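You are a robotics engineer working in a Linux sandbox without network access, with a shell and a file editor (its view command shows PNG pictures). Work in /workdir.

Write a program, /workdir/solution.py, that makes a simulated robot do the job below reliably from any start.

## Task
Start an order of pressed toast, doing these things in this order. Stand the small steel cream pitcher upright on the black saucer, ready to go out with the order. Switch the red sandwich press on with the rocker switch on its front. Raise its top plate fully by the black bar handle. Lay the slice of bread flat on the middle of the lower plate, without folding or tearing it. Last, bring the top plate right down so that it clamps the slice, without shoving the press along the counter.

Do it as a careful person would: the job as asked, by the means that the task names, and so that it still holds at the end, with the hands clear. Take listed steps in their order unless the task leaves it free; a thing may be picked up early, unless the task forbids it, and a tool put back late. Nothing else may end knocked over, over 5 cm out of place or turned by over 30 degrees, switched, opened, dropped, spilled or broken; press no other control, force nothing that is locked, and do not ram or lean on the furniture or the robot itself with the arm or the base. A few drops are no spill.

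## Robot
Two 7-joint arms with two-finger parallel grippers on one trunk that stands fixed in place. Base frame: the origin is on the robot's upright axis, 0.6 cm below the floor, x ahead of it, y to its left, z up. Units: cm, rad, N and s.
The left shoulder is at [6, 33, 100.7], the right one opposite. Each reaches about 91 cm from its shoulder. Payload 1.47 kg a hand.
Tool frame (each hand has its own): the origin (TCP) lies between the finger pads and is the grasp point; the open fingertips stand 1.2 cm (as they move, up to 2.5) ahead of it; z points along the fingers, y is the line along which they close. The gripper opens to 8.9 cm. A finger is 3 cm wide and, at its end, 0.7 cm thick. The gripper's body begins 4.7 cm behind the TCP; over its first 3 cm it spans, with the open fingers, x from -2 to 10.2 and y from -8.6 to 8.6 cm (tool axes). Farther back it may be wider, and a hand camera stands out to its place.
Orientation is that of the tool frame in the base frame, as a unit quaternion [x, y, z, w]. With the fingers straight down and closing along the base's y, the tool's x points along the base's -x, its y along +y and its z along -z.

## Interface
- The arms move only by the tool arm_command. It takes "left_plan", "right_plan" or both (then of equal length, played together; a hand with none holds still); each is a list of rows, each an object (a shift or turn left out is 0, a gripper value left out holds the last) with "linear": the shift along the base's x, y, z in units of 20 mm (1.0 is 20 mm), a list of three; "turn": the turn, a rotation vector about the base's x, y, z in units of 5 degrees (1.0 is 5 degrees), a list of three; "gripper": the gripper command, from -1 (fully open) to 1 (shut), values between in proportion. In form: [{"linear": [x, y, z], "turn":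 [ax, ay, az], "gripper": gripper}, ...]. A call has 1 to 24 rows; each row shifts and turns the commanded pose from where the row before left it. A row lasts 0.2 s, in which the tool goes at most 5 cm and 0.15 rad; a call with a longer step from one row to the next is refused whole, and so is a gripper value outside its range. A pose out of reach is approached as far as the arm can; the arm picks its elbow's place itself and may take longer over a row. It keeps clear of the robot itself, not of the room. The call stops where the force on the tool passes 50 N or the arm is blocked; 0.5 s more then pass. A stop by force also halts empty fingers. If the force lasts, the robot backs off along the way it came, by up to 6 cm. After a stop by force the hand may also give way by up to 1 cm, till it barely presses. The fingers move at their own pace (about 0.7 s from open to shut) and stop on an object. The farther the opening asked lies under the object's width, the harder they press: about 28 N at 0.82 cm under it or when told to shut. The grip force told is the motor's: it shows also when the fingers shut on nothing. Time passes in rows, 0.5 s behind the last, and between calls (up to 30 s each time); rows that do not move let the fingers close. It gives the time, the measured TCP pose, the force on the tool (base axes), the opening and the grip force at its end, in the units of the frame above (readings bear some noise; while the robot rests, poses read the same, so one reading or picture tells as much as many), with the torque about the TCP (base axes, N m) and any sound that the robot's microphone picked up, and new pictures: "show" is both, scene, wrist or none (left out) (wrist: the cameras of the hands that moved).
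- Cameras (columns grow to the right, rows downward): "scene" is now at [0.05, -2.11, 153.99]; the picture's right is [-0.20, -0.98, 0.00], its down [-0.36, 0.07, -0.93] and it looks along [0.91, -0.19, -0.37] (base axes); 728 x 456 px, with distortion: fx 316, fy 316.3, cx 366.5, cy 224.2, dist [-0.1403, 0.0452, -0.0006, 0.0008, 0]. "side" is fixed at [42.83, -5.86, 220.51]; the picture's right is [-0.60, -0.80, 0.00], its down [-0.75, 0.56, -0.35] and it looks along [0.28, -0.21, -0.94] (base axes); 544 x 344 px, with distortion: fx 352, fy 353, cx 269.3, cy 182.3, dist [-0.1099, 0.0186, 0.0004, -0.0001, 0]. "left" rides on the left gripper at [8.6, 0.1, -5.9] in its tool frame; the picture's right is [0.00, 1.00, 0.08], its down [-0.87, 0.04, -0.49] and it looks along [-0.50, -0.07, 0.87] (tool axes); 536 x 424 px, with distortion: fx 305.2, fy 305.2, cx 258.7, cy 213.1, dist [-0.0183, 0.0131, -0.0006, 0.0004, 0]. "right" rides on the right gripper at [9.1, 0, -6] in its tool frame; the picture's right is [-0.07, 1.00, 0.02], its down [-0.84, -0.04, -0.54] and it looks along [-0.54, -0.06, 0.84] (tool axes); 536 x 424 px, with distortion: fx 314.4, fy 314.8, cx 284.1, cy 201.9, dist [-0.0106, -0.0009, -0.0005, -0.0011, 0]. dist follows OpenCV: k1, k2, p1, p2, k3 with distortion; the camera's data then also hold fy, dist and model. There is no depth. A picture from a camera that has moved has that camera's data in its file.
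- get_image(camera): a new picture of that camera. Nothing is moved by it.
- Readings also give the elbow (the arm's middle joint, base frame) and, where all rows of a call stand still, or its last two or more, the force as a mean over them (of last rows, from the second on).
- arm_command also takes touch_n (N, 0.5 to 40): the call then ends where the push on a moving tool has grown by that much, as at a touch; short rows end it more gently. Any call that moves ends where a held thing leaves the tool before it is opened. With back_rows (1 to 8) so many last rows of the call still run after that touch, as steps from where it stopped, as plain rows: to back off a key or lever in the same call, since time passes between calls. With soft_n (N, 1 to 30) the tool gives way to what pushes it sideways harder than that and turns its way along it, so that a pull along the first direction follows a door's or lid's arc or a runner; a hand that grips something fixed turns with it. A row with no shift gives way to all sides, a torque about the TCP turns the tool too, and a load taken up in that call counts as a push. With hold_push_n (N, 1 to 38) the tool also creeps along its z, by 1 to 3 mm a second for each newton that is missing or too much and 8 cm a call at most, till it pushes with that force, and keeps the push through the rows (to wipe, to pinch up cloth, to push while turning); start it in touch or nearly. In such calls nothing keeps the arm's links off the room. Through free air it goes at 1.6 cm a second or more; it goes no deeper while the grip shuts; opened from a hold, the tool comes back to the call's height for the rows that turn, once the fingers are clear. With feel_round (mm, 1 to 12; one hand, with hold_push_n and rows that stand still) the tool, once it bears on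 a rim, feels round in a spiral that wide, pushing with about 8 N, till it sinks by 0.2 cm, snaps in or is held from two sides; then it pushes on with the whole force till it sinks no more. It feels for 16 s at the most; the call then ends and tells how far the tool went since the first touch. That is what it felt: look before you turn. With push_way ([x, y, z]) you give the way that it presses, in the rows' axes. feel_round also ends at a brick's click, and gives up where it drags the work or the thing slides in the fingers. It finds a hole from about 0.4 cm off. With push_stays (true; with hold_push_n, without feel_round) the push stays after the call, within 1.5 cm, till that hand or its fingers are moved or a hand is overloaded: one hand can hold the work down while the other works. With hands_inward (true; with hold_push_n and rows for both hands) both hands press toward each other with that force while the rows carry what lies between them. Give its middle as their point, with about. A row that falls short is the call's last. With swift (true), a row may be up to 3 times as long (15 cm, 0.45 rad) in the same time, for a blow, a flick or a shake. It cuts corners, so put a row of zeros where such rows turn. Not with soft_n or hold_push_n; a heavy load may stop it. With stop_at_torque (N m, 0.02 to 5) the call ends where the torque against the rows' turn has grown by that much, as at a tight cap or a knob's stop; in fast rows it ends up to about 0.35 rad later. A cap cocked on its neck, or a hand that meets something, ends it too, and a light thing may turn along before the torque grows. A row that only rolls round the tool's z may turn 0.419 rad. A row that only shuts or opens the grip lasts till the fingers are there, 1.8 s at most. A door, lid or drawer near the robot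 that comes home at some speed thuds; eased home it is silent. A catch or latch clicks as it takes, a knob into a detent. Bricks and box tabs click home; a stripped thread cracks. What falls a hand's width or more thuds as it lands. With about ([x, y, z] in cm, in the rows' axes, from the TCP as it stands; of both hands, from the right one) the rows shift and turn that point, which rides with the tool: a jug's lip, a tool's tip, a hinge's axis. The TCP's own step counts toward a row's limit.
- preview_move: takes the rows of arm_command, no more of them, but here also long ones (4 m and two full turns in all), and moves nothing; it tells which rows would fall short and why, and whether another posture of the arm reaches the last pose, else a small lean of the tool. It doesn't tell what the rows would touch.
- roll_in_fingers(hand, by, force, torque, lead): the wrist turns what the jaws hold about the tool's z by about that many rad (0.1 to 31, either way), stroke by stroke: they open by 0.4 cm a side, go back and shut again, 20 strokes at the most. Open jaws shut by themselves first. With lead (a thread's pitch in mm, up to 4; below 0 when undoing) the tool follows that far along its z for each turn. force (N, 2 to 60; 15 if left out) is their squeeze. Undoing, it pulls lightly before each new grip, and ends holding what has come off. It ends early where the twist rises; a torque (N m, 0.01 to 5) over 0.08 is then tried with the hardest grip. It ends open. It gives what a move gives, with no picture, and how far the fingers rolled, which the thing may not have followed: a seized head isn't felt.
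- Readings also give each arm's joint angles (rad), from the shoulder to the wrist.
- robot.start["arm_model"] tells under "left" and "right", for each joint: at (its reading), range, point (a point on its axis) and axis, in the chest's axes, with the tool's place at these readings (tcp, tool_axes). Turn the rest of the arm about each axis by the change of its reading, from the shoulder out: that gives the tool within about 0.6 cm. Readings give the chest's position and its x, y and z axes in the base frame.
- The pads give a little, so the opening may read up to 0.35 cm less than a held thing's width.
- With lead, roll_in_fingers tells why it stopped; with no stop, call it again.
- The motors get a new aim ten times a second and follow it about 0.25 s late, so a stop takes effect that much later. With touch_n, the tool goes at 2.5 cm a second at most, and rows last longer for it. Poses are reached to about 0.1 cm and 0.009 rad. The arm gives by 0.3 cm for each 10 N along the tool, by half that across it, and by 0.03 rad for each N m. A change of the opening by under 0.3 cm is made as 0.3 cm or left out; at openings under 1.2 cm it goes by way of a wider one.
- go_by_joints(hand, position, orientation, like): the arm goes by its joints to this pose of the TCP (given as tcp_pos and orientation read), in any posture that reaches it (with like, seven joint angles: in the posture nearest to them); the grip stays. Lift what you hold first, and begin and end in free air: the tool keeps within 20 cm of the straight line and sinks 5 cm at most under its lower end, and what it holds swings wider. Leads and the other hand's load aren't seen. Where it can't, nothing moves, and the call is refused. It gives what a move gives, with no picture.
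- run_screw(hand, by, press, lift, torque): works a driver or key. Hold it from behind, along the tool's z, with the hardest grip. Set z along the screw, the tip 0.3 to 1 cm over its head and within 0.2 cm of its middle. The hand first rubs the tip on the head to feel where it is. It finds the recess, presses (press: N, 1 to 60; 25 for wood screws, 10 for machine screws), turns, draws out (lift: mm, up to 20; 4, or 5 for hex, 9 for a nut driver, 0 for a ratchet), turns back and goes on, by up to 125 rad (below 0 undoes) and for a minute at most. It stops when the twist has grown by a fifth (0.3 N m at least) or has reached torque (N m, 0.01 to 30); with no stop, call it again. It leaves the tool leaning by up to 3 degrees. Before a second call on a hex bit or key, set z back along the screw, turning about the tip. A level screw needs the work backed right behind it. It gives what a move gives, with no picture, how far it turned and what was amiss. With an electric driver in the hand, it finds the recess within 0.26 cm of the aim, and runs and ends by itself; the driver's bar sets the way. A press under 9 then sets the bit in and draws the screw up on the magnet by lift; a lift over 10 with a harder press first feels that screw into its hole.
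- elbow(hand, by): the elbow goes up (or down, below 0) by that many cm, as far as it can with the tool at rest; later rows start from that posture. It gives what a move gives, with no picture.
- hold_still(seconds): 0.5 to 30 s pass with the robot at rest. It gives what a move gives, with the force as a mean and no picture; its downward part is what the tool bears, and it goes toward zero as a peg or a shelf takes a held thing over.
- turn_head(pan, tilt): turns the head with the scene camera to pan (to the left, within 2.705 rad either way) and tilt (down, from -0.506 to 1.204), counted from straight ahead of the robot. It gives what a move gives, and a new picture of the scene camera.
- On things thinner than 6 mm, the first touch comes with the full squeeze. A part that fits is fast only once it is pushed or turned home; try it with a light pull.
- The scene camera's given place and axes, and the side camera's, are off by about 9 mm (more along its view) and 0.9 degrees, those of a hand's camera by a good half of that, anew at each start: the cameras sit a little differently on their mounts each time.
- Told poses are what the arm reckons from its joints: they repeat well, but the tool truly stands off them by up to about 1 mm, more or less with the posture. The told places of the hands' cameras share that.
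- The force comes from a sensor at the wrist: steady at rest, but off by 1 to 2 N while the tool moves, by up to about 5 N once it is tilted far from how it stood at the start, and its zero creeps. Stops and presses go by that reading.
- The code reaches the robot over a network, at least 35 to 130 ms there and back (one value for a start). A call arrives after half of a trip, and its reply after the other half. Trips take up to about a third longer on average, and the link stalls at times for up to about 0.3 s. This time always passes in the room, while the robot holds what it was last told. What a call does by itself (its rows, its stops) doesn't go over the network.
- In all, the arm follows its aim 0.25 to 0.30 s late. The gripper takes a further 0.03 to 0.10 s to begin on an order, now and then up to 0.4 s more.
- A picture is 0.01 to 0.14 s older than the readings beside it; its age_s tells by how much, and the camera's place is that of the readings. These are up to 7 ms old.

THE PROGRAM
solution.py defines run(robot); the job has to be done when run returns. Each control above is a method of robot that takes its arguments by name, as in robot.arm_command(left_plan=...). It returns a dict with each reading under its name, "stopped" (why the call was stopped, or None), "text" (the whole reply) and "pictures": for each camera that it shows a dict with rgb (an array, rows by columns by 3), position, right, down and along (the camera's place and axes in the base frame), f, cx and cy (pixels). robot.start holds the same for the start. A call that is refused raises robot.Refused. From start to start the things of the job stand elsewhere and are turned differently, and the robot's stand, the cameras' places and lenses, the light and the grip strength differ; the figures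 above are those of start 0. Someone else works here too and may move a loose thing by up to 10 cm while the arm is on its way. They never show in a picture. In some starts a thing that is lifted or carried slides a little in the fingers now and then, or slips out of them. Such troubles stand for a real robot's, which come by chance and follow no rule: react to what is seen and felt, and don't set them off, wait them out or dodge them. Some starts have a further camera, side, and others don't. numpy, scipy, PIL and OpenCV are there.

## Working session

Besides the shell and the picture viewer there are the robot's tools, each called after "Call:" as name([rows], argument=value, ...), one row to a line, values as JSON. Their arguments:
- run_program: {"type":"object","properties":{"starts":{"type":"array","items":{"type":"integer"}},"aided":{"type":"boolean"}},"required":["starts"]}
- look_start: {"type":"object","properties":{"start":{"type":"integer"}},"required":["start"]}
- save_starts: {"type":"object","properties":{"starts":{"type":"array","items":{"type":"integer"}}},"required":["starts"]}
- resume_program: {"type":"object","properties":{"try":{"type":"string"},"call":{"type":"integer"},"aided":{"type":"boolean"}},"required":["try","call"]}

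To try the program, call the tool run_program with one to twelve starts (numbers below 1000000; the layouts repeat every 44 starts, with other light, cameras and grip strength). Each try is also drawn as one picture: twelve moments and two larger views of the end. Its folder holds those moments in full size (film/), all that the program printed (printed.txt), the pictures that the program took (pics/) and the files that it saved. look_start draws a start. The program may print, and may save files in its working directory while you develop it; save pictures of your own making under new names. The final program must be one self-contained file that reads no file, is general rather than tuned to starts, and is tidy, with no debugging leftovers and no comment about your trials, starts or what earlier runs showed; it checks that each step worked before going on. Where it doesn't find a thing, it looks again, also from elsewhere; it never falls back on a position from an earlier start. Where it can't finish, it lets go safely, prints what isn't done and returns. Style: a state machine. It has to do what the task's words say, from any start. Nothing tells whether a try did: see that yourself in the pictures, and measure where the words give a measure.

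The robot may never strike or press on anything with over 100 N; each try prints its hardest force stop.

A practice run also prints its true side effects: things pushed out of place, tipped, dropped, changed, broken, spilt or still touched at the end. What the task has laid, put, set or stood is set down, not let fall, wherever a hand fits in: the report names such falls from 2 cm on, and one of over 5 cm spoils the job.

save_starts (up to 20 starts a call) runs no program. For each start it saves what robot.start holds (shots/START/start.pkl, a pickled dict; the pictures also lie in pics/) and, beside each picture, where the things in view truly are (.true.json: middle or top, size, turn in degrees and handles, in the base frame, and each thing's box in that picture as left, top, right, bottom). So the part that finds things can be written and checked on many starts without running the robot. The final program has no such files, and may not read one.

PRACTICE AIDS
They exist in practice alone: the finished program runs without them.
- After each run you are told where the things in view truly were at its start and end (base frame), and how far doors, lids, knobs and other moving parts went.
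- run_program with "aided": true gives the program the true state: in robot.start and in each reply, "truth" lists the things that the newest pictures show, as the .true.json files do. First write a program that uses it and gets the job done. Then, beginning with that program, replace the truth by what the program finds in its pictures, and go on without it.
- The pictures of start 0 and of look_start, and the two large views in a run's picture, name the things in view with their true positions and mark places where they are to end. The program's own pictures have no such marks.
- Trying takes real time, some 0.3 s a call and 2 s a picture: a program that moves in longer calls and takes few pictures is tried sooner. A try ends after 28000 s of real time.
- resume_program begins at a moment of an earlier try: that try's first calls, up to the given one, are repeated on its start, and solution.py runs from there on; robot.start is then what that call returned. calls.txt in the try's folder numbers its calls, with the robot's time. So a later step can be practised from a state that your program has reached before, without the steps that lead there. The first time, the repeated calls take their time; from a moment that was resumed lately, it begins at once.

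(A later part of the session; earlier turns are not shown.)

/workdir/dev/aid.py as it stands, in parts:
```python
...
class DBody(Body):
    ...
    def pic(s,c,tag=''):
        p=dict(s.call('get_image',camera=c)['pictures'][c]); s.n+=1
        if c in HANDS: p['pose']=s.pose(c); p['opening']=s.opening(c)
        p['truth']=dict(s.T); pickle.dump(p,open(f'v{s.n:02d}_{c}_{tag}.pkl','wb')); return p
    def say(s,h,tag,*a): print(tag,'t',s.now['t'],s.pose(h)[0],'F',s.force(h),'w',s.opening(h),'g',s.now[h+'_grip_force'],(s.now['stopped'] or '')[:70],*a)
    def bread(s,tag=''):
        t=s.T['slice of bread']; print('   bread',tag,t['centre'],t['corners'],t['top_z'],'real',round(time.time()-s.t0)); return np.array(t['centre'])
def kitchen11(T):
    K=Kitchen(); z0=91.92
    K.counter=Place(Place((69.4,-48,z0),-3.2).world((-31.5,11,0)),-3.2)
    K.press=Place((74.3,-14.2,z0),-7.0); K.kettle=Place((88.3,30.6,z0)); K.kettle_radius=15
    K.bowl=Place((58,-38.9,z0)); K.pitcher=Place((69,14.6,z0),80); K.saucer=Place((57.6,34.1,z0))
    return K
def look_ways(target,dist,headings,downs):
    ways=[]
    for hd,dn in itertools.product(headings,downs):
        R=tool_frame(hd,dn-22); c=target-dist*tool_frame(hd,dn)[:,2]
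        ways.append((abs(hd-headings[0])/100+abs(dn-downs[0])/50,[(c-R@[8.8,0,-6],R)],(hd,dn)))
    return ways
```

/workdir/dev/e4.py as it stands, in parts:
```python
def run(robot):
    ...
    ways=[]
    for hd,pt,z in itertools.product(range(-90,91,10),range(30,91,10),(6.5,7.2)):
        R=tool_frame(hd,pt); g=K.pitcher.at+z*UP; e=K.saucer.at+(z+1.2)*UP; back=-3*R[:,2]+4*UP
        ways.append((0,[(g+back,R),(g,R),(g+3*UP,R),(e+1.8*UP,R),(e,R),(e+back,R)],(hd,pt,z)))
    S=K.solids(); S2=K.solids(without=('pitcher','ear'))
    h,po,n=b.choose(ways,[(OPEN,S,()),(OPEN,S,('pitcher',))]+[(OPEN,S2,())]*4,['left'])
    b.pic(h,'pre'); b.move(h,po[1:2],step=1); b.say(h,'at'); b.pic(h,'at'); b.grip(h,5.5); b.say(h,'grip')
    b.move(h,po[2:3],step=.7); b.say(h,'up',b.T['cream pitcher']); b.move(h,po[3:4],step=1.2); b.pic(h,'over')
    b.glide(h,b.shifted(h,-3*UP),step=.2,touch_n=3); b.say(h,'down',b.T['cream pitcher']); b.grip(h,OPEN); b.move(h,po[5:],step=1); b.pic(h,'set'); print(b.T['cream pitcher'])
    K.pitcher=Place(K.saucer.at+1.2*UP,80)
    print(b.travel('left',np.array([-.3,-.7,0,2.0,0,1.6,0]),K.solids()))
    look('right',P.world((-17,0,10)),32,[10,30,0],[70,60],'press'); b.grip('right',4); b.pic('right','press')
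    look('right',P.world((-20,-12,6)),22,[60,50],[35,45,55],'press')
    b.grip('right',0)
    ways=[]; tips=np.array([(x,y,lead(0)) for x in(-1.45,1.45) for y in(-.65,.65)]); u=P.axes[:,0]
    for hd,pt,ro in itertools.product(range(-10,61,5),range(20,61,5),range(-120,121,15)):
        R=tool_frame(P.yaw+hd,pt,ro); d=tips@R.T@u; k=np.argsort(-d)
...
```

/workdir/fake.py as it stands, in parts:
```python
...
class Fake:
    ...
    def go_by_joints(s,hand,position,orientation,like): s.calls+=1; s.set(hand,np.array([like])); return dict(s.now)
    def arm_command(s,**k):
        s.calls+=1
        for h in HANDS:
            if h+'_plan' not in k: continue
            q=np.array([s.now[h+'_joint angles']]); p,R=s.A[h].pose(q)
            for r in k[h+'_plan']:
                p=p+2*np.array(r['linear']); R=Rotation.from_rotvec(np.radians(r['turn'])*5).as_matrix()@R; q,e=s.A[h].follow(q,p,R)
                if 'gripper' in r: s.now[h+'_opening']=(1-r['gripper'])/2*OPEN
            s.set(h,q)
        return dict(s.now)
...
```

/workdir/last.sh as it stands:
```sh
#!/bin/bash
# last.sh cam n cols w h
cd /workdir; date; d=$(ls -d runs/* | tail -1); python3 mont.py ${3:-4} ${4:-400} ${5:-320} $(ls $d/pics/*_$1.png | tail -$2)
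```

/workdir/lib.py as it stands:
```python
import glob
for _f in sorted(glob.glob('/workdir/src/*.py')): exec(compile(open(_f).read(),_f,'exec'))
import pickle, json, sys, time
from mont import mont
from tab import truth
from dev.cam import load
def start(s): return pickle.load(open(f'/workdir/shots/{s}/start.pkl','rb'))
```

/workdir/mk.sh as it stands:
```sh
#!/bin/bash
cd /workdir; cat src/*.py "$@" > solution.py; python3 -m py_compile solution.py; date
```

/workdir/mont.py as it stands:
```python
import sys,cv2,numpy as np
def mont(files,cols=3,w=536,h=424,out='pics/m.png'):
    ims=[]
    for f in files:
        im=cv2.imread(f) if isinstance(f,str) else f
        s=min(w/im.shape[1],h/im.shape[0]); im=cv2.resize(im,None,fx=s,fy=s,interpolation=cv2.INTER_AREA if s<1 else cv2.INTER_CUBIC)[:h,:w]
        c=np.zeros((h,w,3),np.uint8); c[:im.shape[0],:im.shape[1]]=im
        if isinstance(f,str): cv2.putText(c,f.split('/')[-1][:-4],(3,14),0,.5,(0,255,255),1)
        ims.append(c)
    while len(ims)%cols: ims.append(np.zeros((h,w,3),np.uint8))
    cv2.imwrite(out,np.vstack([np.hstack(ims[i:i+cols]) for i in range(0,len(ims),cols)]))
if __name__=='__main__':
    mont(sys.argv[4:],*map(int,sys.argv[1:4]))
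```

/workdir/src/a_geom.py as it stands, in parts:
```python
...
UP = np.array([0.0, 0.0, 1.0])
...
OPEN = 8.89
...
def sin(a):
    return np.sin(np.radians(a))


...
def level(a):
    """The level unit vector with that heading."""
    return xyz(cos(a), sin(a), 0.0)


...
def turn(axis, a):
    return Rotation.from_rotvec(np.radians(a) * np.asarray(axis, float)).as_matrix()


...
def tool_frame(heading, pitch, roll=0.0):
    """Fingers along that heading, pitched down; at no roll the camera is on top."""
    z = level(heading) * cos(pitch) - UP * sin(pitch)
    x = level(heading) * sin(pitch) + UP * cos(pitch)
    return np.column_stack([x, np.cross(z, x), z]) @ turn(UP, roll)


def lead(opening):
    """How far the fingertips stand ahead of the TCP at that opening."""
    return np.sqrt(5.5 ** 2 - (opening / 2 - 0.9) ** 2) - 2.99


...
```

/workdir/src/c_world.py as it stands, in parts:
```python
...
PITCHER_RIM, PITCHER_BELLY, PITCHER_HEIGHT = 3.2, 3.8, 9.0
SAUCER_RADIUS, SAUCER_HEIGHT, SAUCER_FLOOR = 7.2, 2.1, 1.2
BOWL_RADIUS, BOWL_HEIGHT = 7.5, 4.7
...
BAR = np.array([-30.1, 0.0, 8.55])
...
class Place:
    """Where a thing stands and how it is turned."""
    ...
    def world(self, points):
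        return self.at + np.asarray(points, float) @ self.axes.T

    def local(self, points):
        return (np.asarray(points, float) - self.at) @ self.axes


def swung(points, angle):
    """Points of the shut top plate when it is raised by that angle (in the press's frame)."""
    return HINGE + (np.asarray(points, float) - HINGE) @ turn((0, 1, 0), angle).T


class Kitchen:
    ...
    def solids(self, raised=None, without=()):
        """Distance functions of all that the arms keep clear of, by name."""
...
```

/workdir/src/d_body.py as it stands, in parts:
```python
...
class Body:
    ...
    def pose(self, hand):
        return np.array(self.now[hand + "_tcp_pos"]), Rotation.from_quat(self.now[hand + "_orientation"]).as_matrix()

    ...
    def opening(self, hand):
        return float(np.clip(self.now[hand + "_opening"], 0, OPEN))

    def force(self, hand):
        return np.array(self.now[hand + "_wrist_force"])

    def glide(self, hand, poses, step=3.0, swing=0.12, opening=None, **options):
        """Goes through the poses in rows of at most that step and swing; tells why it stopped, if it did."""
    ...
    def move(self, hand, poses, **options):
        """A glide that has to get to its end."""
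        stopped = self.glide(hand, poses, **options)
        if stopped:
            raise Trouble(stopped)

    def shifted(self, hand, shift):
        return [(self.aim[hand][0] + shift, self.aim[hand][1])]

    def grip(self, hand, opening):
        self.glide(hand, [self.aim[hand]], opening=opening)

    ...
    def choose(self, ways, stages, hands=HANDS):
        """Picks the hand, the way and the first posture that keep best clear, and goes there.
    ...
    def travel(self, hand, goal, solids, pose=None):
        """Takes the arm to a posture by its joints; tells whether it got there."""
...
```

View /workdir/pics/m.png

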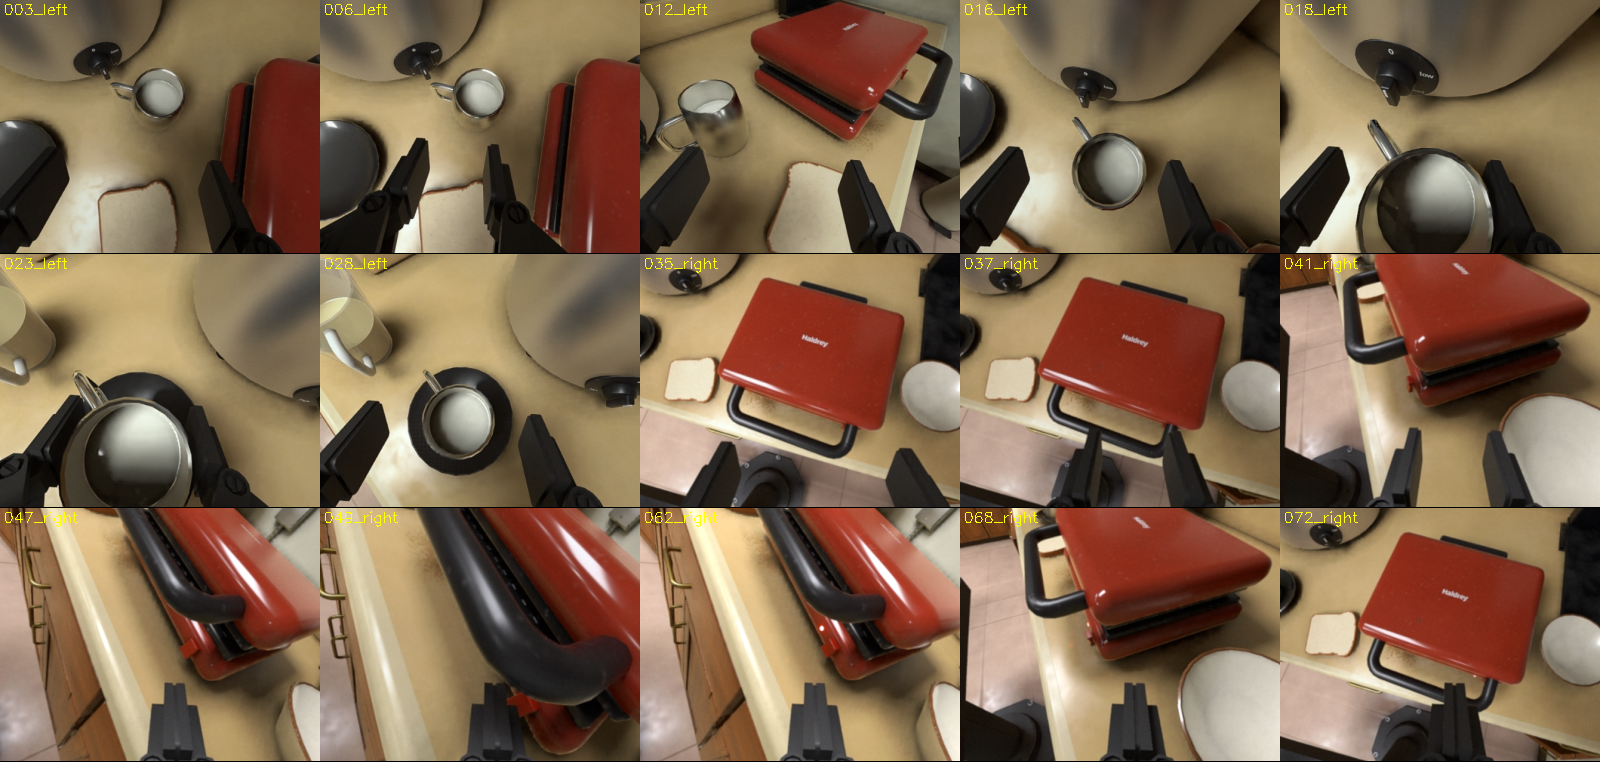

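```bash
cd /workdir; cat > dev/e5.py <<'E'
def run(robot):
    b=DBody(robot); K=kitchen11(b.T); P=K.press; K.pitcher=Place(K.saucer.at+.9*UP,80)
    def look(h,t,d,hs,ds,tag):
        try: b.choose(look_ways(t,d,hs,ds),[(OPEN,K.solids(),())],[h]); b.pic(h,tag)
        except Trouble as e: print(tag,e)
    def st(): t=b.T['sandwich press plate']; return t['now'],t['pivot']
    W=4.2; b.grip('right',W)
    def at(a,p0,p1,ro):
        R=tool_frame(P.yaw,p0+(p1-p0)*a/100,ro); return P.world(swung(BAR,a))-.5*R[:,2],R
    A=[0,25,50,75,100]; ways=[]
    for p0,p1,ro in itertools.product((20,30,40,50),(10,25,40,55),(90,-90)):
        g=at(0,p0,p1,ro); ways.append((abs(100+p0-p1)/100,[(g[0]-7*g[1][:,2],g[1])]+[at(a,p0,p1,ro) for a in A],(p0,p1,ro)))
    h,po,n=b.choose(ways,[(W,K.solids(),())]+[(W if a==0 else 2.6,K.solids(a),('bar',)) for a in A],['right'])
    b.pic(h,'bar'); b.move(h,po[1:2],step=1.5); b.say(h,'at'); b.grip(h,1.0); b.say(h,'shut',st()); b.grip(h,b.opening(h)+.5); b.say(h,'cage',st()); b.pic(h,'cage')
    def arc(a0,a1): b.move(h,[at(a,*n) for a in np.linspace(a0,a1,int(abs(a1-a0)/2.5)+2)[1:]],touch_n=20); b.say(h,a1,st(),b.force(h)@P.axes@turn((0,1,0),a1))
    arc(0,10); arc(10,30); arc(30,22); arc(22,50); arc(50,44); arc(44,60); b.grip(h,1.0); b.say(h,'shut')
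    for a in (60,70,80,90): arc(a,a+(10 if a<90 else 8))
    b.pic(h,'top'); b.grip(h,3.2); b.say(h,'open',st()); b.move(h,b.shifted(h,-7*b.aim[h][1][:,2]),step=1.5); b.say(h,'off',st()); b.pic(h,'top')
    b.grip(h,OPEN)
    look('right',P.world((-13,0,6)),30,[10,30,0],[65,55],'plate'); b.pic('scene')
    look('right',P.world((-13,0,9)),34,[50,40],[30,40,50],'plate'); print(st())
    print(b.travel('right',np.array([-.3,-.7,0,2.0,0,1.6,0]),K.solids(100))); b.pic('scene')
E
sed -i "s/    b.grip(h,OPEN)$/    b.grip(h,OPEN); K.raised=100/" dev/e5.py; ./mk.sh dev/aid.py dev/e5.py;  time python3 fake.py 11 | cut -c1-150 | grep  "chose\|calls\|route\|hand"
```

```text
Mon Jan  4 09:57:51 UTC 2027
   chose right 2.92 (20, 10, -90) [-0.06 -1.15  1.06  2.86 -0.3   0.31 -0.2 ]
   chose right 0.13 (10, 65) [ 0.02 -0.68  0.38  2.45  0.11  0.52  0.18]
   chose right 0.31 (50, 30) [ 0.06 -0.6  -0.53  2.68  1.37  1.08 -2.12]
26 calls
real	0m1.298s
user	0m1.267s
sys	0m0.128s
```

Call:
resume_program(try="005_start11", call=58, aided=true)

```text
start 11: the program ran to its end; ended at 143 s after 33 calls; force stops 0; side effects: none; picture: runs/006_start11/film.png
truly, at the start (base frame, cm): cream pitcher middle [69.0, 14.6, 96.4], turned 80.0 degrees; saucer middle [57.6, 34.1, 93.0], turned 158.0 degrees; sandwich press switch middle [47.7, -22.0, 94.7], turned to -7.0 degrees (shut -7.0, open 7.0); sandwich press plate middle [60.3, -12.5, 101.2], turned to -0.0 degrees (shut 0.0, open 100.0); slice of bread middle [51.1, 14.2, 92.6]; bowl middle [58.0, -38.9, 94.3], turned -166.0 degrees; batter cup middle [54.2, 51.4, 97.5], turned -102.0 degrees; sugar pourer middle [31.0, -67.9, 142.1], turned -157.0 degrees; oat ring knob middle [69.4, -48.0, 118.4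], turned to 0.0 degrees (shut 0.0, open 300.0); sugar pourer middle [22.1, -67.2, 142.1], turned -176.0 degrees; sugar pourer lid middle [31.0, -67.8, 148.1], turned to -0.0 degrees (shut 0.0, open 100.0); grape bin lid middle [25.1, -75.4, 118.5], turned to -0.0 degrees (shut 0.0, open 85.0)
truly, at the end (base frame, cm): cream pitcher middle [57.1, 35.0, 97.3], turned 81.0 degrees; saucer middle [57.6, 34.1, 93.0], turned 158.0 degrees; sandwich press switch middle [47.7, -22.0, 94.7], turned to 7.0 degrees (shut -7.0, open 7.0); sandwich press plate middle [78.8, -14.8, 112.5], turned to 100.0 degrees (shut 0.0, open 100.0); slice of bread middle [51.1, 14.2, 92.6]; second sandwich press plate top [60.9, -12.6, 97.8], turned -97.0 degrees; sugar pourer middle [31.0, -67.9, 142.1], turned -157.0 degrees; batter cup middle [54.2, 51.4, 97.5], turned -102.0 degrees; sugar pourer middle [22.1, -67.2, 142.1], turned -176.0 degrees; grape bin lid middle [25.1, -75.4, 118.5], turned to -0.0 degrees (shut 0.0, open 85.0); oat ring knob middle [69.4, -48.0, 118.4], turned to 0.0 degrees (shut 0.0, open 300.0); bowl middle [58.0, -38.9, 94.3], turned -166.0 degrees; sugar pourer lid middle [31.0, -67.8, 148.1], turned to -0.0 degrees (shut 0.0, open 100.0); berry bin lid middle [13.9, -75.0, 120.2], turned to 13.4 degrees (shut 0.0, open 85.0); grape jelly portion middle [24.9, -79.5, 111.9], turned 180.0 degrees; corn flake knob middle [68.4, -67.9, 118.4], turned to 0.0 degrees (shut 0.0, open 300.0)
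truly, parts that move: sandwich press switch turns from -7 (shut) to 7 (open) degrees: -7 at the start, -7 to 7 on the way, 7 at the end; sandwich press plate turns from 0 (shut) to 100 (open) degrees: -0 at the start, -0 to 100 on the way, 100 at the end; oat ring knob turns from 0 (shut) to 300 (open) degrees: 0 at the start, 0 to 0 on the way, 0 at the end; sugar pourer lid turns from 0 (shut) to 100 (open) degrees: -0 at the start, -0 to -0 on the way, -0 at the end; grape bin lid turns from 0 (shut) to 85 (open) degrees: -0 at the start, -0 to -0 on the way, -0 at the end; soup kettle heat dial turns from 210 (shut) to 0 (open) degrees: 210 at the start, 210 to 210 on the way, 210 at the end; soup drawer slides from 0 (shut) to 340 (open) mm: 0 at the start, 0 to 0 on the way, 0 at the end; waffle drawer slides from 0 (shut) to 340 (open) mm: 31.9 at the start, 31.9 to 31.9 on the way, 31.9 at the end
   chose right 2.82 (20, 10, -90) [-0.06 -1.15  1.06  2.86 -0.3   0.31 -0.2 ]
at t 86.7 [ 44.03 -10.42 100.58] F [-1.7  1.1  0. ] w 4.22 g 0.1 
shut t 88.0 [ 44.05 -10.53 100.67] F [-0.2  0.9  2.2] w 2.18 g 27.8  (-0.0, [74.3, -14.2, 99.1])
cage t 89.0 [ 43.94 -10.42 100.67] F [-1.4  0.9  0.1] w 2.72 g 0.0  (-0.0, [74.3, -14.2, 99.1])
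10 t 91.9 [ 44.53 -10.59 105.78] F [-5.3  0.4 -4.1] w 2.82 g 2.7  (9.1, [74.3, -14.2, 99.1]) [-4.52 -0.25 -4.96]
30 t 96.8 [ 48.64 -10.99 115.45] F [-4.3  0.9 -3.3] w 2.82 g 2.0  (29.3, [74.3, -14.2, 99.1]) [-2.14  0.37 -5.05]
22 t 99.2 [ 46.69 -10.8  111.73] F [-0.9  1.1 -4.4] w 2.82 g 2.0  (21.3, [74.3, -14.2, 99.1]) [ 0.7   0.98 -4.46]
50 t 105.7 [ 55.68 -11.94 123.11] F [-3.1  2.1 -2.8] w 2.75 g 1.3  (49.2, [74.3, -14.2, 99.1]) [ 0.    1.71 -4.35]
44 t 107.7 [ 53.37 -11.65 121.  ] F [-0.5  0.8 -4.9] w 2.82 g 2.3  (43.1, [74.3, -14.2, 99.1]) [ 2.98  0.73 -3.94]
60 t 111.7 [ 60.09 -12.48 125.94] F [-2.6  1.  -2.2] w 2.75 g 0.8  (59.2, [74.3, -14.2, 99.1]) [ 0.55  0.68 -3.44]
shut t 113.5 [ 60.24 -12.5  125.76] F [ 1.1  0.5 -4.3] w 2.18 g 27.4 
70 t 116.3 [ 64.95 -13.08 127.85] F [  0.2   1.8 -12.1] w 2.18 g 27.8  (69.9, [74.3, -14.2, 99.1]) [11.36  1.81 -4.16]
80 t 119.1 [ 69.94 -13.66 128.96] F [ -0.9   2.6 -12. ] w 2.18 g 28.0  (80.0, [74.3, -14.2, 99.1]) [11.61  2.47 -3.28]
90 t 122.0 [ 75.17 -14.3  129.12] F [ -2.4   1.9 -13.4] w 2.18 g 27.7  (90.4, [74.3, -14.2, 99.1]) [13.4   1.59 -2.61]
98 t 124.4 [ 79.29 -14.83 128.57] F [ -3.1   3.  -13.5] w 2.18 g 27.6  (98.6, [74.3, -14.2, 99.1]) [13.85  2.6  -1.53]
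open t 126.4 [ 79.26 -14.72 128.61] F [-1.8  0.8 -0.2] w 3.23 g 0.1  (100.0, [74.3, -14.2, 99.1])
off t 128.9 [ 72.57 -14.02 130.03] F [-1.6  1.2 -0.4] w 3.23 g 0.0  (100.0, [74.3, -14.2, 99.1])
   chose right 0.13 (10, 65) [ 0.02 -0.68  0.38  2.45  0.11  0.52  0.18]
   chose right 0.31 (50, 30) [ 0.06 -0.6  -0.53  2.68  1.37  1.08 -2.12]
(100.0, [74.3, -14.2, 99.1])
True
```

```bash
cd /workdir; d=$(ls -d runs/* | tail -1); head -4 $d/printed.txt | cut -c1-220; python3 mont.py 4 400 316 $(ls $d/pics/*.png | tail -n 8)
```

```text
   chose right 2.82 (20, 10, -90) [-0.06 -1.15  1.06  2.86 -0.3   0.31 -0.2 ]
at t 86.7 [ 44.03 -10.42 100.58] F [-1.7  1.1  0. ] w 4.22 g 0.1 
shut t 88.0 [ 44.05 -10.53 100.67] F [-0.2  0.9  2.2] w 2.18 g 27.8  (-0.0, [74.3, -14.2, 99.1])
cage t 89.0 [ 43.94 -10.42 100.67] F [-1.4  0.9  0.1] w 2.72 g 0.0  (-0.0, [74.3, -14.2, 99.1])
```

View /workdir/pics/m.png

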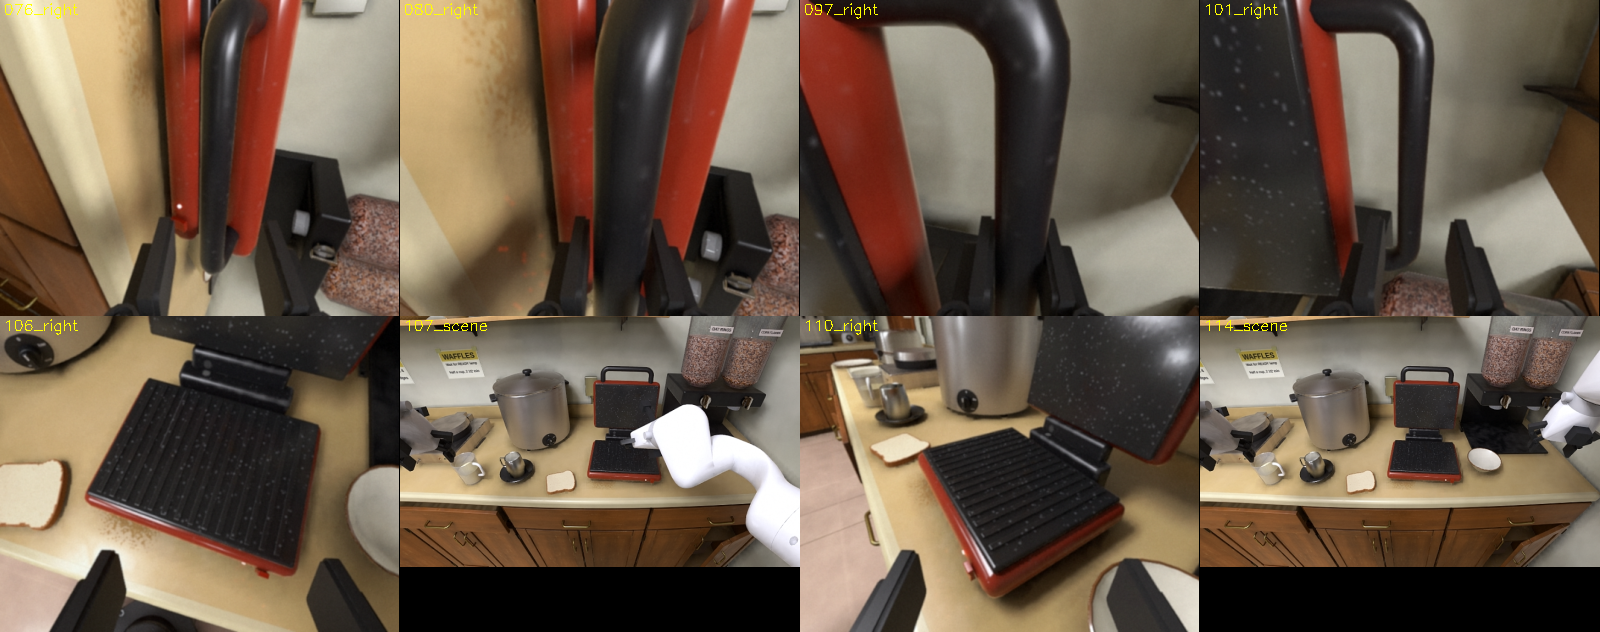

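```bash
cd /workdir; tail -2 runs/006_start11/calls.txt; sed -i 's/^PLATE = .*/PLATE = np.array([-13.5, 0.0, 5.9])/; s/SAUCER_FLOOR = 7.2, 2.1, 1.2/SAUCER_FLOOR = 7.2, 2.1, 0.9/' src/c_world.py; cat > dev/e6.py <<'E'
def at_tip(tip,hd,pt,ro,w):
    R=tool_frame(hd,pt,ro); dn=R[:,1]*np.sign(ro)
    return tip-lead(w)*R[:,2]-dn*w/2,R
def run(robot):
    b=DBody(robot); K=kitchen11(b.T); P=K.press; C=K.counter; K.pitcher=Place(K.saucer.at+.9*UP,80); K.raised=100
    S=K.solids(); br=C.local(b.bread()); print(br); h='left'; W=3.0
    b.grip(h,W)
    ways=[(abs(hd)/50,[at_tip(C.world((-3,br[1]-10,3)),C.yaw+hd,25,ro,W),at_tip(C.world((-1.5,br[1]-10,-.2)),C.yaw+hd,25,ro,W)],(hd,ro)) for hd in(0,-15,-30) for ro in(90,-90)]
    h,po,n=b.choose(ways,[(W,S,())]*2,[h]); b.move(h,po[1:]); R=po[0][1]
    off=C.world((-1.5,br[1]-10,-.2))-po[1][0]; ex=[]
    for dz in(0,-.6):
        b.move(h,[(po[1][0]+dz*UP,R)]); b.glide(h,b.shifted(h,3*C.axes[:,0]),step=.2,touch_n=2); t=C.local(b.pose(h)[0]+off); t[0]+=1.5*abs(sin(n[0])); print('edge',t); ex.append(t[0])
    b.pic(h,'edge'); b.move(h,po[1::-1]); C=K.counter=Place(C.world((ex[1],0,0)),C.yaw); S=K.solids(); br=C.local(b.bread()); br[2]=0
    b.grip(h,4.5); ways=[]; goal=np.array([1.8,br[1],0])
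    for k in(0,180):
        def fp(c,yaw,z): R=tool_frame(yaw+k,90); return C.world(c)+level(yaw)*1.0+(z+lead(4.5))*UP,R
        ways.append((0,[fp(br,12.5,7),fp(br,12.5,1.0),fp(goal,C.yaw,1.0),fp(goal,C.yaw,7)],k))
    h,po,n=b.choose(ways,[(4.5,S,())]*4,[h]); b.move(h,po[1:3],step=1); b.say(h,'dragged'); b.move(h,po[3:],step=2); b.bread('dragged'); b.pic(h,'dragged'); b.grip(h,W)
    ways=[]; G=.8
    for hd,ro in itertools.product((0,-15,-30),(90,-90)):
        a=C.yaw+hd; t=C.world((-.25-1.5*abs(sin(hd)),br[1]+2*sin(hd),0)); f=level(a)
        ways.append((abs(hd)/30,[at_tip(t-8*f+3*UP,a,25,ro,W),at_tip(t-3.5*f-.7*UP,a,25,ro,W),at_tip(t-.9*UP,a,25,ro,W),at_tip(t-.3*UP,a,25,ro,W),at_tip(t+9*UP+3*f,a,60,ro,G)],(hd,ro)))
    h,po,n=b.choose(ways,[(W,S,('counter',))]*5,[h]); b.pic(h,'pre'); b.move(h,po[1:4],step=1.2); b.say(h,'under'); b.bread(); b.pic(h,'under')
    b.grip(h,G); b.say(h,'shut'); b.bread(); b.pic(h,'shut')
    b.glide(h,po[4:],step=1,swing=.08); b.say(h,'up'); b.bread(); b.pic(h,'up'); b.bread()
E
./mk.sh dev/aid.py dev/e6.py; sed -i 's/^    def arm_command(s,\*\*k):/    def arm_command(s,**k):\n        if "touch_n" in k and k["touch_n"]<5: k={n:v[:len(v)\/\/2] for n,v in k.items() if "plan" in n}/' fake.py;  time python3 fake.py 11 | cut -c1-150 | grep  "chose\|calls\|route\|hand"
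```

```text
90 143.0 s go_by_joints
91 143.1 s get_image
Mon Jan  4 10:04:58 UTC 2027
   chose left 1.13 (0, -90) [ 1.84  0.13 -0.43  2.57  1.61 -1.04  1.07]
   chose left 1.25 0 [ 1.02  0.08 -0.66  1.83  0.05  1.24  0.56]Traceback (most recent call last):
  File "/workdir/fake.py", line 27, in <module>
    exec(compile(open('/workdir/solution.py').read(),'/workdir/solution.py','exec')); f=Fake(int(sys.argv[1])); run(f); print(f.calls,'calls')
                                                                                                                ~~~^^^
  File "/workdir/solution.py", line 558, in run
    h,po,n=b.choose(ways,[(W,S,('counter',))]*5,[h]); b.pic(h,'pre'); b.move(h,po[1:4],step=1.2); b.say(h,'under'); b.bread(); b.pic(h,'under')
           ~~~~~~~~^^^^^^^^^^^^^^^^^^^^^^^^^^^^^^^^^
  File "/workdir/solution.py", line 420, in choose
    raise Trouble("no hand has a clear way")
Trouble: no hand has a clear way

real	0m1.804s
user	0m1.464s
sys	0m0.225s
```

```bash
cd /workdir; sed -i "s/itertools.product((0,-15,-30),(90,-90))/itertools.product((0,-15,-30,15,30),(90,-90))/; s/at_tip(t-8\*f+3\*UP,a,25,ro,W)/at_tip(t-3*f+7*UP,a,35,ro,W)/" dev/e6.py; ./mk.sh dev/aid.py dev/e6.py; python3 fake.py 11 | cut -c1-150 | grep  "chose\|calls\|route\|hand"
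```

```text
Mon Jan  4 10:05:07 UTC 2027
   chose left 1.13 (0, -90) [ 1.84  0.13 -0.43  2.57  1.61 -1.04  1.07]
   chose left 1.25 0 [ 1.02  0.08 -0.66  1.83  0.05  1.24  0.56]
   chose left 1.46 (15, 90) [ 1.31 -0.75 -0.25  2.76 -1.24  1.2   0.3 ]
23 calls
```

Call:
resume_program(try="006_start11", call=90, aided=true)

```text
start 11: the program ran to its end; ended at 184 s after 28 calls; force stops 0; side effects: bread is still touched; bread doesn't lie flat; picture: runs/007_start11/film.png
truly, at the start (base frame, cm): cream pitcher middle [69.0, 14.6, 96.4], turned 80.0 degrees; saucer middle [57.6, 34.1, 93.0], turned 158.0 degrees; sandwich press switch middle [47.7, -22.0, 94.7], turned to -7.0 degrees (shut -7.0, open 7.0); sandwich press plate middle [60.3, -12.5, 101.2], turned to -0.0 degrees (shut 0.0, open 100.0); slice of bread middle [51.1, 14.2, 92.6]; bowl middle [58.0, -38.9, 94.3], turned -166.0 degrees; batter cup middle [54.2, 51.4, 97.5], turned -102.0 degrees; sugar pourer middle [31.0, -67.9, 142.1], turned -157.0 degrees; oat ring knob middle [69.4, -48.0, 118.4], turned to 0.0 degrees (shut 0.0, open 300.0); sugar pourer middle [22.1, -67.2, 142.1], turned -176.0 degrees; sugar pourer lid middle [31.0, -67.8, 148.1], turned to -0.0 degrees (shut 0.0, open 100.0); grape bin lid middle [25.1, -75.4, 118.5], turned to -0.0 degrees (shut 0.0, open 85.0)
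truly, at the end (base frame, cm): cream pitcher middle [57.1, 35.0, 97.3], turned 81.0 degrees; saucer middle [57.6, 34.1, 93.0], turned 158.0 degrees; sandwich press switch middle [47.7, -22.0, 94.7], turned to 7.0 degrees (shut -7.0, open 7.0); sandwich press plate middle [78.8, -14.8, 112.5], turned to 100.0 degrees (shut 0.0, open 100.0); slice of bread middle [45.4, 15.1, 98.4]; second sandwich press plate top [60.9, -12.6, 97.8], turned -97.0 degrees; soup kettle heat dial middle [73.3, 21.6, 97.1], turned to 210.0 degrees (shut 210.0, open 0.0); soup drawer middle [58.3, 7.7, 76.6], slid to 0.0 (shut 0.0, open 34.0); sugar pourer middle [31.0, -67.9, 142.1], turned -157.0 degrees; sugar pourer middle [22.1, -67.2, 142.1], turned -176.0 degrees; sandwich press middle [62.6, -12.8, 95.3], turned -97.0 degrees; grape bin lid middle [25.1, -75.4, 118.5], turned to -0.0 degrees (shut 0.0, open 85.0); oat ring knob middle [69.4, -48.0, 118.4], turned to 0.0 degrees (shut 0.0, open 300.0); bowl middle [58.0, -38.9, 94.3], turned -166.0 degrees; sugar pourer lid middle [31.0, -67.8, 148.1], turned to -0.0 degrees (shut 0.0, open 100.0); berry jam portion middle [14.0, -73.4, 111.9], turned 173.0 degrees
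truly, parts that move: sandwich press switch turns from -7 (shut) to 7 (open) degrees: -7 at the start, -7 to 7 on the way, 7 at the end; sandwich press plate turns from 0 (shut) to 100 (open) degrees: -0 at the start, -0 to 100 on the way, 100 at the end; oat ring knob turns from 0 (shut) to 300 (open) degrees: 0 at the start, 0 to 0 on the way, 0 at the end; sugar pourer lid turns from 0 (shut) to 100 (open) degrees: -0 at the start, -0 to -0 on the way, -0 at the end; grape bin lid turns from 0 (shut) to 85 (open) degrees: -0 at the start, -0 to -0 on the way, -0 at the end; soup drawer slides from 0 (shut) to 340 (open) mm: 0 at the start, 0 to 0 on the way, 0 at the end; soup kettle heat dial turns from 210 (shut) to 0 (open) degrees: 210 at the start, 210 to 210 on the way, 210 at the end; cereal drawer slides from 0 (shut) to 340 (open) mm: 0 at the start, 0 to 0 on the way, 0 at the end
   bread  [51.1, 14.2, 92.6] [[45.5, 18.2, 92.3], [47.1, 8.7, 92.9], [56.8, 10.5, 92.6], [54.1, 20.4, 93.0]] 93.2 real 0
[ 9.76 50.08  0.68]
   posture off [ 0.07  0.   -0.07 -0.    0.01  0.01 -0.  ]
   chose left 1.1 (0, -90) [ 1.84  0.13 -0.43  2.57  1.61 -1.04  1.07]
edge [ 0.71 40.1  -0.24]
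edge [ 0.7  40.07 -0.79]
   bread  [51.1, 14.2, 92.6] [[45.5, 18.2, 92.3], [47.1, 8.7, 92.9], [56.8, 10.5, 92.6], [54.1, 20.4, 93.0]] 93.2 real 25
   posture off [-0.13  0.01  0.12 -0.    0.01  0.   -0.01]
   chose left 1.25 0 [ 1.02  0.08 -0.66  1.83  0.05  1.24  0.56]
dragged t 171.0 [44.89 14.55 95.33] F [ 0.7 -0.4  1.5] w 4.48 g 0.7 
   bread dragged [44.0, 14.6, 92.6] [[39.6, 19.9, 92.7], [38.7, 10.3, 92.6], [48.5, 9.5, 92.6], [48.6, 19.7, 92.2]] 93.2 real 69
   posture off [ 0.06 -0.01 -0.06 -0.   -0.02  0.02  0.01]
   posture off [ 0.06 -0.   -0.05 -0.01 -0.01  0.04  0.01]
   chose left 1.42 (15, 90) [ 1.28 -0.73 -0.26  2.75 -1.26  1.17  0.29]
under t 179.6 [39.9  14.99 94.02] F [ 0.  -0.6 -0.3] w 3.01 g 0.1 
   bread  [44.4, 14.7, 92.6] [[40.0, 20.0, 92.9], [39.2, 10.4, 93.0], [49.0, 9.6, 92.6], [48.9, 19.9, 93.0]] 93.6 real 87
shut t 180.9 [39.89 14.98 94.03] F [ 0.2 -0.2 -0.1] w 0.9 g 2.4 
   bread  [44.7, 14.7, 92.8] [[40.4, 20.1, 93.2], [40.0, 10.0, 93.3], [49.2, 9.6, 92.6], [49.2, 19.9, 93.0]] 94.4 real 101
up t 183.7 [ 43.5   15.72 103.27] F [ 0.2 -0.4 -0.8] w 0.83 g 1.7 
   bread  [45.3, 15.1, 98.4] [[42.7, 20.7, 101.1], [43.8, 9.9, 101.1], [47.2, 9.8, 94.7], [46.9, 20.3, 94.3]] 104.1 real 132
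   bread  [45.3, 15.1, 98.4] [[42.7, 20.7, 101.1], [43.8, 9.8, 101.1], [47.1, 9.7, 94.7], [46.8, 20.2, 94.3]] 104.1 real 134
```

```bash
/workdir/last.sh left 5 5 320 254
```

```text
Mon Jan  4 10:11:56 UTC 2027
```

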